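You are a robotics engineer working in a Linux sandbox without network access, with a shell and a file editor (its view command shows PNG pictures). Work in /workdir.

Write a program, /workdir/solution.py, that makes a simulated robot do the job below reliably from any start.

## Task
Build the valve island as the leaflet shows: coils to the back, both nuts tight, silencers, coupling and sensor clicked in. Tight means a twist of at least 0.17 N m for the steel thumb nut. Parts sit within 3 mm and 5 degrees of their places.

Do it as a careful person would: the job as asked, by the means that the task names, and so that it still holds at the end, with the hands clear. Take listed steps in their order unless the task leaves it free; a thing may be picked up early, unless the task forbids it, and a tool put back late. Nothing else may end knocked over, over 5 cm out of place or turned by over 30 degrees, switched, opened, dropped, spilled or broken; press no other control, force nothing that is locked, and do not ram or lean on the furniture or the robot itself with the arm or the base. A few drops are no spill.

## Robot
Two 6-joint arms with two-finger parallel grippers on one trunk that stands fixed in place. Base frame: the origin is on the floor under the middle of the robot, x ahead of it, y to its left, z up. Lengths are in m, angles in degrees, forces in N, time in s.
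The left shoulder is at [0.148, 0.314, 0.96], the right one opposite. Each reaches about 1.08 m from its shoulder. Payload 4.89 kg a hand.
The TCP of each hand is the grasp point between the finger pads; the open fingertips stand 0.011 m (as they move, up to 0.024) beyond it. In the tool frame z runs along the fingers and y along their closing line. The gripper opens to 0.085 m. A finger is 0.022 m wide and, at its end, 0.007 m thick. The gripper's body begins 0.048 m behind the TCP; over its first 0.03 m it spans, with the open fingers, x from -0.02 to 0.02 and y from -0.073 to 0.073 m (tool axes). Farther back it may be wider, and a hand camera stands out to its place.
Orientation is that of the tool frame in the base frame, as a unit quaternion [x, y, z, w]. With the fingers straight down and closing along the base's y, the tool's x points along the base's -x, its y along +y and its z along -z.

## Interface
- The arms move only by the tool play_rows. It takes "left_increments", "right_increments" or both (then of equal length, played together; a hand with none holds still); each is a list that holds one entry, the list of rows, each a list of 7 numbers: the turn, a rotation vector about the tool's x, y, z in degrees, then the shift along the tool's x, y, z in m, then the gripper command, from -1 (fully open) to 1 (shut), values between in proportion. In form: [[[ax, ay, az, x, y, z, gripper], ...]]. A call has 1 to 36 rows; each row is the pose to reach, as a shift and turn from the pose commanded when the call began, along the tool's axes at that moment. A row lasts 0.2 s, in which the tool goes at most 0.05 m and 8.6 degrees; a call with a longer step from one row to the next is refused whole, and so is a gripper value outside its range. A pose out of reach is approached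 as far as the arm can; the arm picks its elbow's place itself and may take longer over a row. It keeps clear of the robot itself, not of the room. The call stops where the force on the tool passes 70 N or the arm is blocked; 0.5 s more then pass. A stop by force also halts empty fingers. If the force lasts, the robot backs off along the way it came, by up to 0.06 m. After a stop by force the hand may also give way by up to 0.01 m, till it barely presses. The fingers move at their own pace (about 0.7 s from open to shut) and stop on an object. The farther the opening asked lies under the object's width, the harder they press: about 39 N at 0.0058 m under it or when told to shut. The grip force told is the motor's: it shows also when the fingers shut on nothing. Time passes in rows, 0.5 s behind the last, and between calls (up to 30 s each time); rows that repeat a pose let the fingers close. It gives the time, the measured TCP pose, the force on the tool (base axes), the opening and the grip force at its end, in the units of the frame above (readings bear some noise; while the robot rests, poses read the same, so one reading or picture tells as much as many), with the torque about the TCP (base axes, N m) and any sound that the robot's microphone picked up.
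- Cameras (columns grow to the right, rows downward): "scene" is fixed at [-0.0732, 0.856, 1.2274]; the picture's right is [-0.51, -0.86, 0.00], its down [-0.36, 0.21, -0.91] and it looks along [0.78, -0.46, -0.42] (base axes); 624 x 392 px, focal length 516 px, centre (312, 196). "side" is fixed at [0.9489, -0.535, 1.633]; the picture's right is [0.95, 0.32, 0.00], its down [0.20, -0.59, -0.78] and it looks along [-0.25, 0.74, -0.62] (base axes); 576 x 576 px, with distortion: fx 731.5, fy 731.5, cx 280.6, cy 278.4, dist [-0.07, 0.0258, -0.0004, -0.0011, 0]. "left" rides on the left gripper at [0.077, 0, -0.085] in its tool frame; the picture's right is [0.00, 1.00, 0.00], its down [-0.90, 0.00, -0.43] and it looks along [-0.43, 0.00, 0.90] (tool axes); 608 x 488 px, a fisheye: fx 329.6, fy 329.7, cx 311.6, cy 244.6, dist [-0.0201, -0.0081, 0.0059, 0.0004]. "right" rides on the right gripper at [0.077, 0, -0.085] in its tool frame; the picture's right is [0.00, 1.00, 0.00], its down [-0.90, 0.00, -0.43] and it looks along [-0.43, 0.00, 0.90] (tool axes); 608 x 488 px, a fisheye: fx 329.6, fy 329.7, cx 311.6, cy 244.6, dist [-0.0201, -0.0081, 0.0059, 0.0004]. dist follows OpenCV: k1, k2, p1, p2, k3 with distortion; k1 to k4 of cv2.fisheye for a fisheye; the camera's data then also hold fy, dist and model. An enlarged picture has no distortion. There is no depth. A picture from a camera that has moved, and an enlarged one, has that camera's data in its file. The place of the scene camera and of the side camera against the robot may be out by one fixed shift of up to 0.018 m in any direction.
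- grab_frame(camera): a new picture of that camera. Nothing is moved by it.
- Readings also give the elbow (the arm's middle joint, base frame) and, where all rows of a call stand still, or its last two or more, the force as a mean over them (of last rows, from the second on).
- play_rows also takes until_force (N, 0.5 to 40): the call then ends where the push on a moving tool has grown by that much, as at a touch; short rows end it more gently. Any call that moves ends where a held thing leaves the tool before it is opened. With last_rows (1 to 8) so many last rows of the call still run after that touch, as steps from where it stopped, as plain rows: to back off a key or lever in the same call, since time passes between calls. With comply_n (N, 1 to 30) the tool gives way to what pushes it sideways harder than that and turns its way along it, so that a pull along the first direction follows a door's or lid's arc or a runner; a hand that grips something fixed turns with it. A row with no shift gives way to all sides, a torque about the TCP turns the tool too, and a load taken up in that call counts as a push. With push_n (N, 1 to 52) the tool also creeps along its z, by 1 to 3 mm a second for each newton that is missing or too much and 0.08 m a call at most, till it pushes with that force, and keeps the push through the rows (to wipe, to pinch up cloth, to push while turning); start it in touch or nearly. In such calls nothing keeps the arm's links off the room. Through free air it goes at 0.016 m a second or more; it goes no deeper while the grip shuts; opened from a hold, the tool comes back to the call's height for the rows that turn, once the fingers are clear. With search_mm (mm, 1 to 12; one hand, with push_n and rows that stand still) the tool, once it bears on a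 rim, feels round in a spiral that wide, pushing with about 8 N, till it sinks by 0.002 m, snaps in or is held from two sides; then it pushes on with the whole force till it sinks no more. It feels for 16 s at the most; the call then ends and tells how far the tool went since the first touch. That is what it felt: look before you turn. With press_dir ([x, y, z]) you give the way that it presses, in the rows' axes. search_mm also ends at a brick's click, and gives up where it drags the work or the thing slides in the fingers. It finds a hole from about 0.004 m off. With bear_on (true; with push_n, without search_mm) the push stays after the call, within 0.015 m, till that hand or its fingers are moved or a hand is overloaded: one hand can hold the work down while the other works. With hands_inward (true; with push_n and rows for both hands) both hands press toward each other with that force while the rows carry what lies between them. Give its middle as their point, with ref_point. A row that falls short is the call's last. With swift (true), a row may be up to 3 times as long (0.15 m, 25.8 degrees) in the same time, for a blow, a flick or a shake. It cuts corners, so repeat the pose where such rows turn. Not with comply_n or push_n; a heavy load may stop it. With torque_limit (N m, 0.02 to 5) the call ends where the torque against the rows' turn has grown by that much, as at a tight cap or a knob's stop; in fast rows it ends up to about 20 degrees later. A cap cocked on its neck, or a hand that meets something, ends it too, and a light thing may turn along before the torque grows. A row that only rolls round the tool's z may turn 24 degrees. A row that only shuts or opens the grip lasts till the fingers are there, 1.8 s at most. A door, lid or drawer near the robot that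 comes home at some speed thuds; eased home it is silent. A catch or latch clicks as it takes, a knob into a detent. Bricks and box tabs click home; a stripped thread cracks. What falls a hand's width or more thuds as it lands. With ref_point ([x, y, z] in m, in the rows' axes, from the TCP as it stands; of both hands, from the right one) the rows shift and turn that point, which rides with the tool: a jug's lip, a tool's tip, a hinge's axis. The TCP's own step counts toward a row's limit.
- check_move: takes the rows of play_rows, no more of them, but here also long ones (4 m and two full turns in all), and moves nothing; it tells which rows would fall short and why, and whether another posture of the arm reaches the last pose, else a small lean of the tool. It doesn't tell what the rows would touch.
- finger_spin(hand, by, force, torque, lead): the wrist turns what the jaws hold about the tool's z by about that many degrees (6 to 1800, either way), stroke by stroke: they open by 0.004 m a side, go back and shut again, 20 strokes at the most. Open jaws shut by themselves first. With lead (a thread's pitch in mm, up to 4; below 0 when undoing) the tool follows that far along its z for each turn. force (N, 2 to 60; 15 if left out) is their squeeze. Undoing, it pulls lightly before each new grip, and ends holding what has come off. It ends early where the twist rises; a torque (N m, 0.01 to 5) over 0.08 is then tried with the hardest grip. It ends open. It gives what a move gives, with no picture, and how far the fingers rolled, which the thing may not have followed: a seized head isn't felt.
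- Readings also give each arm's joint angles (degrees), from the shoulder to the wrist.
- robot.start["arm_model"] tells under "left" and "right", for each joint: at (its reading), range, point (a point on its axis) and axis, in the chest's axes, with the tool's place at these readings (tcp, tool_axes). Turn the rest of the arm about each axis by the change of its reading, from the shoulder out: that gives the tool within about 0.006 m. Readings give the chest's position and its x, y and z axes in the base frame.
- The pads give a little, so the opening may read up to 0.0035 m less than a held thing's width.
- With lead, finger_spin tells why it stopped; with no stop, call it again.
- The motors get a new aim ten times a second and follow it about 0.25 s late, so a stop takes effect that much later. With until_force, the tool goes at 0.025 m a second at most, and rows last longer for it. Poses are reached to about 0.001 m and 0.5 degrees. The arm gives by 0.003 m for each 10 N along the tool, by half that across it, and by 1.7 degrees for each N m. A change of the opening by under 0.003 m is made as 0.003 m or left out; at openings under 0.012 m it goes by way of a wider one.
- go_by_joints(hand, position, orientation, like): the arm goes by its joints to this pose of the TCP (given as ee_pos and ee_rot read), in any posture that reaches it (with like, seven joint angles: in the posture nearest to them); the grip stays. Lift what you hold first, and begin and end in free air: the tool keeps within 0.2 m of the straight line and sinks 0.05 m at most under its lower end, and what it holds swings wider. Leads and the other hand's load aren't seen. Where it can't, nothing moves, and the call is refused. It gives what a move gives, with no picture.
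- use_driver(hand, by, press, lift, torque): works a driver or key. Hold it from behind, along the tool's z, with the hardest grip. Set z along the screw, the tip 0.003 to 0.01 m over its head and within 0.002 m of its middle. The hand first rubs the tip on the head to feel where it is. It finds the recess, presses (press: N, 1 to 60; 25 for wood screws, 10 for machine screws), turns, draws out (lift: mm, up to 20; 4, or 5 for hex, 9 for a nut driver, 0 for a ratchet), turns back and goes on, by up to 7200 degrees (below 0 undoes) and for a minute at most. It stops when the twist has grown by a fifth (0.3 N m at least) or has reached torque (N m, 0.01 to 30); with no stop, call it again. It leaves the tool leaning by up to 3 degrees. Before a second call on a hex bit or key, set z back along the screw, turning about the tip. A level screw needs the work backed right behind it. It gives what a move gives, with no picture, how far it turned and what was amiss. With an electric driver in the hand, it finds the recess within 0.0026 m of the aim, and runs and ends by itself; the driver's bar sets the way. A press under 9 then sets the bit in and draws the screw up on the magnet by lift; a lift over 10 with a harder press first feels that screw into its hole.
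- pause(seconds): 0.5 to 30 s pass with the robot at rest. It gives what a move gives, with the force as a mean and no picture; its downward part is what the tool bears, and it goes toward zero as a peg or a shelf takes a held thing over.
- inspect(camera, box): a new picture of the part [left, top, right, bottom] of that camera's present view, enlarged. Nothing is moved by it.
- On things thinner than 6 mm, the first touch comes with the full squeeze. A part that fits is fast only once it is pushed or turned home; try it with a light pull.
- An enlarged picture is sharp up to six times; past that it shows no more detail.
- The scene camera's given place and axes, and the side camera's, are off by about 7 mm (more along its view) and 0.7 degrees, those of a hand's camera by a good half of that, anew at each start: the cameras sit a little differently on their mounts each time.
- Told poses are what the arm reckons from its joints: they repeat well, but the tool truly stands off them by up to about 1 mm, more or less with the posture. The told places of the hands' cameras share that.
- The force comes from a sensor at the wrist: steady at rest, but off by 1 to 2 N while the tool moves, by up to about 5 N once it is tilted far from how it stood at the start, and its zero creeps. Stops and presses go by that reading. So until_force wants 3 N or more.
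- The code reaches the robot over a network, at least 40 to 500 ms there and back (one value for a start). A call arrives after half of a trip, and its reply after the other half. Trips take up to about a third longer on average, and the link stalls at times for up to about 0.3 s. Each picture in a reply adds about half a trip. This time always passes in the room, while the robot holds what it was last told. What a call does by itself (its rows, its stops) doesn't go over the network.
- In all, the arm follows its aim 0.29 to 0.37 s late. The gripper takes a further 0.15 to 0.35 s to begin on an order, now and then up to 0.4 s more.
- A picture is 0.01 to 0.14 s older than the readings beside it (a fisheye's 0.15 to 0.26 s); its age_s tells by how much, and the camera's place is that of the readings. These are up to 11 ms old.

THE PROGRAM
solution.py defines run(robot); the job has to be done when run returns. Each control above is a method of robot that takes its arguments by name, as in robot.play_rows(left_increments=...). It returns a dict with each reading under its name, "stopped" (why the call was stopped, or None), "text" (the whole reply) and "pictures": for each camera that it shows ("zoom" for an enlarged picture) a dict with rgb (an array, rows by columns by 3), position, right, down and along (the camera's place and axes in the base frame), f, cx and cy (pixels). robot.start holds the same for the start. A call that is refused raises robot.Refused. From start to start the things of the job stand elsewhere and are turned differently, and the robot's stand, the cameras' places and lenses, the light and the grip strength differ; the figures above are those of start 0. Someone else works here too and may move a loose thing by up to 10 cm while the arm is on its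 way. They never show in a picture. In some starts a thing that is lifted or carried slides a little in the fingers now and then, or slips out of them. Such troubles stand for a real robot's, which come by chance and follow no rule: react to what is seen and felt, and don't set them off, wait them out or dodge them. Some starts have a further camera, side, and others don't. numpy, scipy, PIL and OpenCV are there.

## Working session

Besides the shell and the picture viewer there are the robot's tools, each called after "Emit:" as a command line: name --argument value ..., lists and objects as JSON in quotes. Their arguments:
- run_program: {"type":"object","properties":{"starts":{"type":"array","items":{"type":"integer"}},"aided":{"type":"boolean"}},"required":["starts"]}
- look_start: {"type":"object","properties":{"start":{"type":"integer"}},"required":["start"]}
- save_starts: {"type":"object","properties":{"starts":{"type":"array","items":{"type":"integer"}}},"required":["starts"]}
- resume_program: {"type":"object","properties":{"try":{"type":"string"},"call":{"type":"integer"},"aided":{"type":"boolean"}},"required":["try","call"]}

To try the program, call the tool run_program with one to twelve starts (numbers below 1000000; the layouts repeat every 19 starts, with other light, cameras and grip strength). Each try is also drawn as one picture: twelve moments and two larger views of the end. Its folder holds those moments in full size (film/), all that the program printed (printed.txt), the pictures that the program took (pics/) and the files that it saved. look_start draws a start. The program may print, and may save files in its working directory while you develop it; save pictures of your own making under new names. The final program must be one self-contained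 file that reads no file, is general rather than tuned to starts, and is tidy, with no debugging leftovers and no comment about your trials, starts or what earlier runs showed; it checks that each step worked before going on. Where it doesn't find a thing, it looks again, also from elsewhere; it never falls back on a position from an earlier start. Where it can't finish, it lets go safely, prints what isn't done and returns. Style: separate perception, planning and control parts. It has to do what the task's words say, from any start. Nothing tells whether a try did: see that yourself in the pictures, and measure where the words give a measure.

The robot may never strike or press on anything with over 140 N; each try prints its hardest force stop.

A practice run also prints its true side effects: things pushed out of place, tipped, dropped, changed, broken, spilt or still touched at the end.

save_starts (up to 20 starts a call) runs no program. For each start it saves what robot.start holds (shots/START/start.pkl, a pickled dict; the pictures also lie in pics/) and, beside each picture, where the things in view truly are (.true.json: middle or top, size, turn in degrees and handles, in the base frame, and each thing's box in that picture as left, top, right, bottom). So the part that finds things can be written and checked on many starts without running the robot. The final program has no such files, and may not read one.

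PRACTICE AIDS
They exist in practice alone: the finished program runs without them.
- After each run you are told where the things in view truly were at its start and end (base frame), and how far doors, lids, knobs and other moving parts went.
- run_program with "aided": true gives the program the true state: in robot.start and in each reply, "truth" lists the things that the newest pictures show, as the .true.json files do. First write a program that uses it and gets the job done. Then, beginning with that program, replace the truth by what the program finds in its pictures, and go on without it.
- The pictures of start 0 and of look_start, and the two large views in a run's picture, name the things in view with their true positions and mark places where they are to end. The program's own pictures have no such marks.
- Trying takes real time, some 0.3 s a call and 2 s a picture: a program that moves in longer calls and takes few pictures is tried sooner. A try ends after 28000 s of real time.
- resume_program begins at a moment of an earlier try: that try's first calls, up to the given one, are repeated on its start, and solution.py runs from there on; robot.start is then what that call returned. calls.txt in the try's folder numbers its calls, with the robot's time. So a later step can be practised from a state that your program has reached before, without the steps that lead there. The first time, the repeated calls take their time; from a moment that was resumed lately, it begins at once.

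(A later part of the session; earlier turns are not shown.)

```bash
cd /workdir && ls -la . src dev && wc -l src/*.py && cat build.py && cat src/a_common.py src/b_shapes.py src/bb_kinds.py
```

```text
.:
total 84
drwxr-xr-x  9 agent agent  4096 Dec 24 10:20 .
drwxr-xr-x 22 root  root   4096 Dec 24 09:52 ..
-rw-r--r--  1 agent agent   253 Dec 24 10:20 build.py
drwxr-xr-x  2 agent agent  4096 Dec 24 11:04 dev
-rw-r--r--  1 agent agent   759 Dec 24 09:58 mont.py
drwxr-xr-x  2 agent agent  4096 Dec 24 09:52 pics
drwxr-xr-x 24 agent agent  4096 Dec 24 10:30 runs
drwxr-xr-x 21 agent agent  4096 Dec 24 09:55 shots
-rw-r--r--  1 agent agent 39482 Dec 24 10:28 solution.py
drwxr-xr-x  2 agent agent  4096 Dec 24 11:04 src
drwxr-xr-x  3 agent agent  4096 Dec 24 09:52 start0
drwxr-xr-x  2 agent agent  4096 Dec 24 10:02 tmp

dev:
total 104
drwxr-xr-x 2 agent agent 4096 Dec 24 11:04 .
drwxr-xr-x 9 agent agent 4096 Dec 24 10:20 ..
-rw-r--r-- 1 agent agent 2271 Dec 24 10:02 cal0.py
-rw-r--r-- 1 agent agent 1969 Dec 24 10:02 cal1.py
-rw-r--r-- 1 agent agent 1886 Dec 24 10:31 col.py
-rw-r--r-- 1 agent agent  490 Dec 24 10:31 conv.py
-rw-r--r-- 1 agent agent 1082 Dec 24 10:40 det.py
-rw-r--r-- 1 agent agent  432 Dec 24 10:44 filt.py
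-rw-r--r-- 1 agent agent 1209 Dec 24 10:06 geo0.py
-rw-r--r-- 1 agent agent 1117 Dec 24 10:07 geo1.py
-rw-r--r-- 1 agent agent  611 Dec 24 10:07 geo2.py
-rw-r--r-- 1 agent agent 1351 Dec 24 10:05 grip0.py
-rw-r--r-- 1 agent agent 1566 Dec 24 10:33 leaf.py
-rw-r--r-- 1 agent agent 3061 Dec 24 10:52 lib.py
-rw-r--r-- 1 agent agent 1678 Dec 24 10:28 log.py
-rw-r--r-- 1 agent agent 1145 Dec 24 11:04 plan.py
-rw-r--r-- 1 agent agent 1372 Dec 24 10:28 r1.py
-rw-r--r-- 1 agent agent 1901 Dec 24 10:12 t1.py
-rw-r--r-- 1 agent agent 2052 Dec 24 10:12 t2.py
-rw-r--r-- 1 agent agent  856 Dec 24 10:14 t3.py
-rw-r--r-- 1 agent agent  597 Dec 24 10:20 t4.py
-rw-r--r-- 1 agent agent  616 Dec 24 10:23 t5.py
-rw-r--r-- 1 agent agent 1283 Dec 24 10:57 t6.py
-rw-r--r-- 1 agent agent  764 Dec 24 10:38 t7.py
-rw-r--r-- 1 agent agent  289 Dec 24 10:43 t8.py
-rw-r--r-- 1 agent agent 1425 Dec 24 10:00 x0.py

src:
total 88
drwxr-xr-x 2 agent agent  4096 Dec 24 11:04 .
drwxr-xr-x 9 agent agent  4096 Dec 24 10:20 ..
-rw-r--r-- 1 agent agent  2149 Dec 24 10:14 a_common.py
-rw-r--r-- 1 agent agent 12206 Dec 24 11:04 b_shapes.py
-rw-r--r-- 1 agent agent  4688 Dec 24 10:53 bb_kinds.py
-rw-r--r-- 1 agent agent 13936 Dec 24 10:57 c_view.py
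-rw-r--r-- 1 agent agent 11102 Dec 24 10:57 d_find.py
-rw-r--r-- 1 agent agent  3129 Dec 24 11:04 e_scene.py
-rw-r--r-- 1 agent agent  4234 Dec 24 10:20 f_reach.py
-rw-r--r-- 1 agent agent 10773 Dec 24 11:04 g_plan.py
-rw-r--r-- 1 agent agent  3995 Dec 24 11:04 h_control.py
   84 src/a_common.py
  230 src/b_shapes.py
   93 src/bb_kinds.py
  290 src/c_view.py
  200 src/d_find.py
   66 src/e_scene.py
   82 src/f_reach.py
  202 src/g_plan.py
   84 src/h_control.py
 1331 total
import glob,sys
s='\n\n'.join(open(f).read() for f in sorted(glob.glob('/workdir/src/*.py')))
for f in sys.argv[1:]: s+='\n\n'+open(f).read()
open('/workdir/solution.py','w').write(s); compile(s,'solution.py','exec'); print(len(s.splitlines()),'lines')
"""Builds the valve island of the leaflet with the left arm.

The file has five parts: shapes (what the kit and the hand look like), perception (fits the shapes
to pictures), planning (reach, clearance, grasps), control (moves the arm) and the job itself.
Poses are 4 x 4 matrices in the base frame; lengths are in metres unless marked as MM.
"""
from dataclasses import dataclass, field
from functools import cached_property, lru_cache

import cv2
import numpy as np
from scipy import ndimage
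from scipy.optimize import least_squares
from scipy.spatial.transform import Rotation

MM = 0.001
DEG = np.pi / 180
UP = np.array([0.0, 0.0, 1.0])


class Trouble(Exception):
    """A step did not work out."""


def unit(v):
    v = np.asarray(v, float)
    return v / np.maximum(np.linalg.norm(v, axis=-1, keepdims=True), 1e-12)


def frame(position=(0, 0, 0), rotation=None):
    pose = np.eye(4)
    pose[:3, 3] = position
    if rotation is not None:
        pose[:3, :3] = rotation
    return pose


def at_mm(x=0.0, y=0.0, z=0.0):
    return frame(np.array([x, y, z]) * MM)


def turn(axis, degrees):
    vector = np.eye(3)["xyz".index(axis)] * degrees * DEG
    return frame(rotation=cv2.Rodrigues(vector)[0])


def twist(six):
    return frame(six[:3], cv2.Rodrigues(np.asarray(six[3:6], float))[0])


def inverse(pose):
    return frame(-pose[:3, :3].T @ pose[:3, 3], pose[:3, :3].T)


def carry(pose, points):
    return np.asarray(points, float) @ pose[:3, :3].T + pose[:3, 3]


def shifted(pose, by):
    return frame(by) @ pose


def rotvec(pose):
    return Rotation.from_matrix(pose[:3, :3]).as_rotvec()


def gap(a, b):
    """Distance and angle (degrees) between two poses."""
    step = inverse(a) @ b
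    return np.linalg.norm(step[:3, 3]), np.linalg.norm(rotvec(step)) / DEG


def blend(a, b, share):
    step = inverse(a) @ b
    return a @ twist(np.r_[step[:3, 3], rotvec(step)] * share)


def angle_between(a, b):
    return np.arccos(np.clip(unit(a) @ unit(b), -1, 1)) / DEG


def heading(pose, axis=0):
    """The compass direction (degrees) of one of the pose's axes."""
    return np.arctan2(pose[1, axis], pose[0, axis]) / DEG
# ======================================================================================
# Shapes
# ======================================================================================

class Solid:
    """A convex prism or cone along z, given in MM.

    top and side are names from COLOURS; drawn tells how plainly the edges below a coloured top show.
    """

    def __init__(self, outline, z0, z1, top=None, side=None, taper=1.0, smooth=False, holes=(), drawn=1.0):
        outline = np.asarray(outline, float) * MM
        middle = outline.mean(0)
        self.low = np.c_[outline, np.full(len(outline), z0 * MM)]
        self.high = np.c_[middle + (outline - middle) * taper, np.full(len(outline), z1 * MM)]
        self.top, self.side, self.smooth, self.drawn = top, side, smooth, drawn
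        self.holes = np.reshape(holes, (-1, 3)) * MM
        self.normals = unit(np.cross(np.roll(self.low, -1, 0) - self.low, self.high - self.low))
        self.planes = np.vstack([np.c_[self.normals, -np.sum(self.normals * self.low, 1)],
                                 [0, 0, 1, -z1 * MM], [0, 0, -1, z0 * MM]])
        self.corners = np.vstack([self.low, self.high])
        self.centre = (self.corners.max(0) + self.corners.min(0)) / 2
        self.half = np.ptp(self.corners, axis=0) / 2

    @cached_property
    def wire(self):
        """Points along the edges, close enough to follow them through a fisheye."""
        ends = [(ring, np.roll(ring, 1, 0)) for ring in (self.low, self.high)] + [(self.low, self.high)]
        return np.vstack([np.linspace(a, b, 2 + int(np.abs(a - b).max() / 0.03)).reshape(-1, 3) for a, b in ends])

    def distance(self, points):
        """Signed distance of the points from the solid's bounding box or cylinder."""
        d = np.abs(points - self.centre)
        if len(self.low) > 4:
            d = np.stack([np.hypot(d[..., 0], d[..., 1]) - self.half[:2].max(), d[..., 2] - self.half[2]], -1)
        else:
            d = d - self.half
        return np.linalg.norm(np.maximum(d, 0), axis=-1) + np.minimum(d.max(-1), 0)

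    def edge_samples(self, step):
        """Rows of: point, tangent, the normals of both faces, whether the edge is sharp, weighted length."""
        rows = []

        def line(a, b, one, other, sharp):
            length, weight = np.linalg.norm(b - a), 1 if other is UP and self.top else self.drawn
            count = max(1, round(length / step))
            for share in (np.arange(count) + 0.5) / count:
                rows.append(np.r_[a + (b - a) * share, (b - a) / length, one, other, sharp, weight * length / count])

        for i, normal in enumerate(self.normals):
            line(self.low[i], self.high[i], normal, self.normals[i - 1], not self.smooth)
            for ring, face in ((self.low, -UP), (self.high, UP)):
                line(ring[i], ring[(i + 1) % len(ring)], normal, face, True)
        for x, y, radius in self.holes:
            for ring, face in ((self.low, -UP), (self.high, UP)):
                rim = np.c_[circle(radius, 16) + [x, y], np.full(16, ring[0, 2])]
                for i in range(16):
                    rows.append(np.r_[rim[i], unit(rim[(i + 1) % 16] - rim[i - 1]), face, face, 1, step])
        return rows

    def face_samples(self, step):
        """Tuples of: point, normal, area, colour."""
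        rows = []
        for i, normal in enumerate(self.normals):
            j = (i + 1) % len(self.low)
            width, height = np.linalg.norm(self.low[j] - self.low[i]), 2 * self.half[2]
            across, along = max(1, round(width / step)), max(1, round(height / step))
            for a in (np.arange(across) + 0.5) / across:
                foot, head = self.low[i] * (1 - a) + self.low[j] * a, self.high[i] * (1 - a) + self.high[j] * a
                for b in (np.arange(along) + 0.5) / along:
                    rows.append((foot * (1 - b) + head * b, normal, width * height / across / along, self.side))
        counts = np.maximum(2, np.round(2 * self.half[:2] / step)).astype(int)
        xs, ys = (c + h * ((2 * np.arange(n) + 1) / n - 1) for c, h, n in zip(self.centre, self.half, counts))
        for ring, face in ((self.low, -UP), (self.high, UP)):
            for point in (np.array([x, y, ring[0, 2]]) for x in xs for y in ys):
                inside = (self.planes[:-2] @ np.r_[point, 1] < -0.5 * MM).all()
                if inside and all(np.hypot(*(point[:2] - hole[:2])) > hole[2] + MM for hole in self.holes):
                    rows.append((point, face, 4 * self.half[0] * self.half[1] / counts.prod(), self.top))
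        return rows


def circle(radius, corners):
    angles = np.arange(corners) * 2 * np.pi / corners
    return radius * np.c_[np.cos(angles), np.sin(angles)]


def box(x0, x1, y0, y1, z0, z1, top=None, side=None, **more):
    return Solid([(x0, y0), (x1, y0), (x1, y1), (x0, y1)], z0, z1, top, side, **more)


def rod(radius, z0, z1, top=None, side=None, at=(0, 0), corners=24, **more):
    return Solid(circle(radius, corners) + at, z0, z1, top, side, smooth=corners > 12, **more)


class Shape:
    """A rigid thing made of solids."""

    def __init__(self, solids, step=2 * MM):
        self.solids, self.step = solids, step
        self.corners = np.vstack([s.corners for s in solids])
        self.centre = (self.corners.max(0) + self.corners.min(0)) / 2
        self.radius = np.linalg.norm(self.corners - self.centre, axis=1).max()
        size = np.ptp(self.corners, axis=0)
        self.is_round = all(len(s.low) > 4 for s in solids)
        self.ends = self.centre + np.outer((-0.35, 0.35), size * (size == size.max()))

    @cached_property
    def _edges(self):
        return np.array([row for s in self.solids if s.drawn for row in s.edge_samples(self.step)])

    @cached_property
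    def _faces(self):
        return [np.array(column) for column in zip(*(r for s in self.solids for r in s.face_samples(2 * self.step)))]

    @cached_property
    def skin(self):
        """Points all over the surface."""
        return np.vstack([self._faces[0], self.corners])

    def distance(self, points):
        return np.min([s.distance(points) for s in self.solids], axis=0)

    def hides(self, points, eye):
        """Which of the points the shape covers as seen from the eye (all in the shape's frame)."""
        hidden = np.zeros(len(points), bool)
        for solid in self.solids:
            outside = points @ solid.planes[:, :3].T + solid.planes[:, 3] + 0.1 * MM
            slope = (eye - points) @ solid.planes[:, :3].T
            crossing = -outside / np.where(np.abs(slope) < 1e-12, 1e-12, slope)
            enter = np.where(slope <= -1e-12, crossing, 0).max(1)
            leave = np.where(slope > -1e-12, crossing, 1).min(1)
            hidden |= np.maximum(enter, 0) < np.minimum(leave, 1)
        return hidden

    def edges(self, eye):
        """Points, tangents and lengths of the edge pieces that show from the eye."""
        e = self._edges
        one, other = (np.sum(e[:, k:k + 3] * (eye - e[:, :3]), 1) > 0 for k in (6, 9))
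        e = e[(one != other) | (one & other & (e[:, 12] > 0))]
        e = e[~self.hides(e[:, :3], eye)]
        return e[:, :3], e[:, 3:6], e[:, 13]

    def faces(self, eye):
        """Points, seen areas and colours of the coloured face pieces that show from the eye."""
        points, normals, areas, colours = self._faces
        facing = np.sum(normals * unit(eye - points), 1)
        keep = np.flatnonzero((facing > 0.15) & colours.astype(bool))
        keep = keep[~self.hides(points[keep], eye)]
        return points[keep], (areas * facing)[keep], colours[keep]


# The manifold's frame: the middle of its top face, x from the air inlet to the exhaust, y to the back.
STATIONS = (-67.5, -22.5, 22.5, 67.5)
STUDS = (-108, 108)
PORTS = {"sensor": (-142.5, 22, 4.3), "coupling": (-142.5, -22, 7.4),
         "back silencer": (142.5, 22, 5.4), "front silencer": (142.5, -22, 5.4)}
BENCH = -34
STEM = 13
STUD_TOP = 64
PIN_TOP = 14

MANIFOLD = Shape(
    [box(-161.6, 161.6, -40, 40, -0.01, 0, "pale", holes=[(x, 0, 4.2) for x in STATIONS] + list(PORTS.values())),
     box(-161.6, 161.6, -40, 40, -26, 0, drawn=0),
     box(-164, 164, -57.5, 57.5, BENCH, -26, "black", drawn=0)]
    + [rod(3, 0, STUD_TOP, at=(x, 0), corners=14, drawn=0) for x in STUDS]
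    + [rod(3, 0, PIN_TOP, at=(x, y), corners=14, drawn=0) for x in STATIONS for y in (-22, 22)], step=5 * MM)

# The gasket rack and the two empty holders are screwed to the bench round the manifold.
FIXTURES = Shape(
    [box(*plan, BENCH, BENCH + height, "pale") for *plan, height in (
        (-118, 79, -160, -120, 3), *((x - 6, x + 6, -160, -120, 14) for x in (-97.5, -45.5, 6.5, 58.5)),
        (-298, -203, 55, 93, 17), (-313, -188, 55, 93, 3), (200, 290, 74, 112, 17), (185, 305, 74, 112, 3))], step=4 * MM)

# The leaflet's frame lies in its leaning face, at the middle of the lower edge; the second solid is its stand.
LEAFLET = Shape([box(-210, 210, 0, 0.01, 0, 305, None, "pale"), box(-210, 210, 0.5, 110, 0, 305, "pale", drawn=0)], step=14 * MM)
LEAFLET_LEAN = 20.5

# The swing clamp kit at the left end of the bench belongs to another job, and the wall is behind the bench.
SURROUNDINGS = Shape([box(-440, -400, -165, -60, BENCH, BENCH + 15), box(-900, -455, -230, 150, BENCH, BENCH + 65),
                      box(-900, -478, 150, 350, BENCH, BENCH + 290), box(-900, 700, 350, 400, BENCH, 900)], step=50 * MM)
WORKTOP = (-400, 372, -218, 290)

GASKET = Shape([box(-11, 11, -31, 31, 0, 4, "orange", "orange", holes=[(0, -22, 3.6), (0, 0, 5), (0, 22, 3.6)])])
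BAR = Shape([box(-122, 122, -9, 9, 0, 10, "black", "black", holes=[(x, 0, 3.8) for x in STUDS])], step=3 * MM)
NUT = Shape([rod(12.5, 4, 16, "pale", corners=12, holes=[(0, 0, 3.6)], drawn=0.3), rod(10.75, 0, 4, "pale", drawn=0.3)], step=1.5 * MM)


def valve_shape(colour):
    return Shape([box(-10.9, 10.9, -30.9, 30.9, 0, 14, drawn=0.3), box(-10.6, 10.6, -30.6, 30.6, 14, 33.8, colour, colour),
                  box(-9.6, 9.6, -25.2, -17.2, 33.7, 34.05, "pale", drawn=0.1),
                  box(-9.7, 9.7, 31, 49.5, 5.3, 39.7, "black", "black", drawn=0.6),
                  rod(2.5, 39.7, 40.7, "pale", at=(0, 40.3), corners=14, drawn=0.1)])


def fitting_shape(stem, hexagon, head, with_hexagon):
    """A push-in fitting. Without the hexagon's edges it looks the same however it is turned."""
    radius, top, colour = hexagon
    return Shape([rod(stem - 1, 0, 1.2, drawn=0), rod(stem, 1.2, STEM, None, colour, drawn=0.5),
                  rod(radius, STEM, top, None, colour, corners=6, drawn=float(with_hexagon)), *head], step=1.5 * MM)


SILENCER = (4.9, (9, 16.5, "brass"), [rod(8, 16.5, 39, None, "brass"), rod(8, 39, 42, "brass", "brass", taper=0.75)])
SENSOR = (3.9, (11, 17.5, "brass"), [rod(10.5, 17.5, 41, None, "black"), rod(10.5, 41, 44, "black", "black", taper=0.81)])
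COUPLING = (6.9, (11.5, 19.3, None), [rod(9.5, 19.3, 38, "pale", "pale", holes=[(0, 0, 5.5)])])


FULL_OPENING = 0.085


def fingertip(opening):
    """How far the fingertips stand beyond the TCP: the fingers swing forward as they close."""
    return np.sqrt(0.05715 ** 2 - (opening / 2 - 0.0055) ** 2) - 0.0329


@lru_cache(maxsize=None)
def hand_shape(opening_mm):
    """The gripper in the tool frame; the first solid is its camera."""
    tip, w = fingertip(opening_mm * MM) / MM, opening_mm / 2
    solids = [box(37, 100, -15, 15, -128, -84), box(-16, 16, -42, 42, -103, -49), rod(38, -160, -103),
              box(-56, -36, -15, 15, -123, -84)]
    for s in (-1, 1):
        for half_width, y0, y1, z0, z1 in ((11, w, w + 7, tip - 38, tip), (7, w + 7, w + 13.5, tip - 42, tip - 6),
                                           (15, w + 1, w + 15, tip - 52, tip - 38),
                                           (14, w + 13, w + 32, tip - 60, tip - 43),
                                           (20, 6, w + 12, -84, tip - 52),
                                           (14, w + 20, max(w + 33, 45 + w / 2), tip - 75, tip - 58),
                                           (14, 30, 64 + w / 4, -96, tip - 75)):
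            solids.append(box(-half_width, half_width, *sorted((s * y0, s * y1)), z0, z1))
    return Shape(solids)
@dataclass(eq=False)
class Pinch:
    """A way to hold a part: the closing line, the width along it, and points midway between the faces held."""
    across: np.ndarray
    width: float
    face: np.ndarray
    cost: float = 0.0


def pinch(across, width, xs, ys, zs, cost=0.0):
    axes = [np.arange(low, high + 0.01, 1.0) for low, high in (xs, ys, zs)]
    return Pinch(unit(across), width * MM, np.stack(np.meshgrid(*axes), -1).reshape(-1, 3) * MM, cost)


def round_pinches(width, z0, z1, step=15):
    return [pinch(turn("z", angle)[:3, 0], width, (0, 0), (0, 0), (z0, z1)) for angle in range(0, 180, step)]


@dataclass(eq=False)
class Kind:
    """What the parts of one kind share."""
    name: str
    count: int
    shape: Shape
    colour: str                 # the colour that it is spotted by
    pinches: list
    depth: float                # how far (MM) the fingers should reach over it
    falls: list                 # turns from upright to the other ways it can lie
    twins: list                 # turns about its middle that leave it the same
    lean: float = 45.0          # how far the hand may lean while it sets the part in
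    offset: float = 0.0         # how far (MM) from its middle, towards the camera, it is best held
    detailed: Shape = None      # with the edges that tell how a round part is turned

    @cached_property
    def rests(self):
        """Poses in which it lies on the plane z = 0, upright first."""
        turned = [tilt @ frame(-self.shape.centre) for tilt in [np.eye(4), *self.falls]]
        return [shifted(pose, -UP * carry(pose, self.shape.corners)[:, 2].min()) for pose in turned]

    @cached_property
    def symmetries(self):
        return [frame(self.shape.centre) @ twin @ frame(-self.shape.centre) for twin in [np.eye(4), *self.twins]]

    def patch(self, rest):
        """The middle and the size of the patch of its colour that it shows from above."""
        corners = carry(rest, np.vstack([s.corners for s in self.shape.solids if self.colour in (s.top, s.side)]))
        low, high = corners.min(0), corners.max(0)
        return low + (high - low) * [0.5, 0.5, 0.8], (high - low)[:2]

    def doubts(self, rest):
        """Turns about the patch's middle that the patch alone leaves open."""
        size = self.patch(rest)[1]
        if self.shape is GASKET:
            return [np.eye(4), *(turn("y", a) for a in (-42, -22, 22, 42)), *(turn("x", a) for a in (-24, -12, 12, 24))]
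        if self.shape is BAR or (self.shape.is_round and abs(rest[2, 2]) > 0.9):
            return [np.eye(4)]
        if size.max() > 1.7 * size.min():
            return [turn("z", half + yaw) for half in (0, 180) for yaw in (-26, -13, 0, 13, 26)]
        return [turn("z", yaw) for yaw in range(0, 360, 20)]

    def righted(self, pose):
        """Of the poses that look the same, the most upright."""
        return max((pose @ symmetry for symmetry in self.symmetries), key=lambda twin: round(twin[2, 2], 3))


def valve(colour):
    pinches = [pinch((1, 0, 0), 21.4, (0, 0), (-30, 30), (1, 33)), pinch((0, 1, 0), 80.4, (-9, 9), (9.3, 9.3), (6, 33), 6)]
    falls = [turn("y", 90), turn("y", -90), turn("x", 90), turn("x", -90), turn("x", 185)]
    return Kind(f"{colour} valve", 1, valve_shape(colour), colour, pinches, 18, falls, [])


def fitting(name, count, spec, colour, width, head):
    twins = [turn("z", angle) for angle in range(60, 360, 60)]
    return Kind(name, count, fitting_shape(*spec, False), colour, round_pinches(width, *head), 17,
                [turn("x", 90), turn("x", 180)], twins, lean=50, detailed=fitting_shape(*spec, True))


FLAT_TWINS = [turn("z", 180), turn("x", 180), turn("y", 180)]
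VALVES = [valve(colour) for colour in ("blue", "red", "yellow", "green")]
GASKETS = Kind("gasket", 4, GASKET, "orange",
               [pinch((1, 0, 0), 22, (0, 0), (-30, 30), (0, 4)), pinch((0, 1, 0), 62, (-10, 10), (0, 0), (0, 4), 1)],
               4, [], FLAT_TWINS)
BARS = Kind("hold-down bar", 1, BAR, "black",
            [pinch((0, 1, 0), 18, (-60, 60), (0, 0), (0, 10)), ],
            10, [turn("x", 90)], FLAT_TWINS, lean=25, offset=18)
NUTS = Kind("thumb nut", 2, NUT, "pale", round_pinches(24.4, 4, 16), 12, [turn("x", 180), turn("x", 90)],
            [turn("z", angle) for angle in range(90, 360, 90)], lean=1)
SILENCERS = fitting("silencer", 2, SILENCER, "brass", 16, (17, 39))
SENSORS = fitting("sensor", 1, SENSOR, "black", 21, (18, 41))
COUPLINGS = fitting("coupling", 1, COUPLING, "pale", 19, (20, 38))

# The order in which they are looked for: the plain ones come last, when much of the picture is accounted for.
KINDS = [*VALVES, GASKETS, BARS, SILENCERS, SENSORS, COUPLINGS, NUTS]
```

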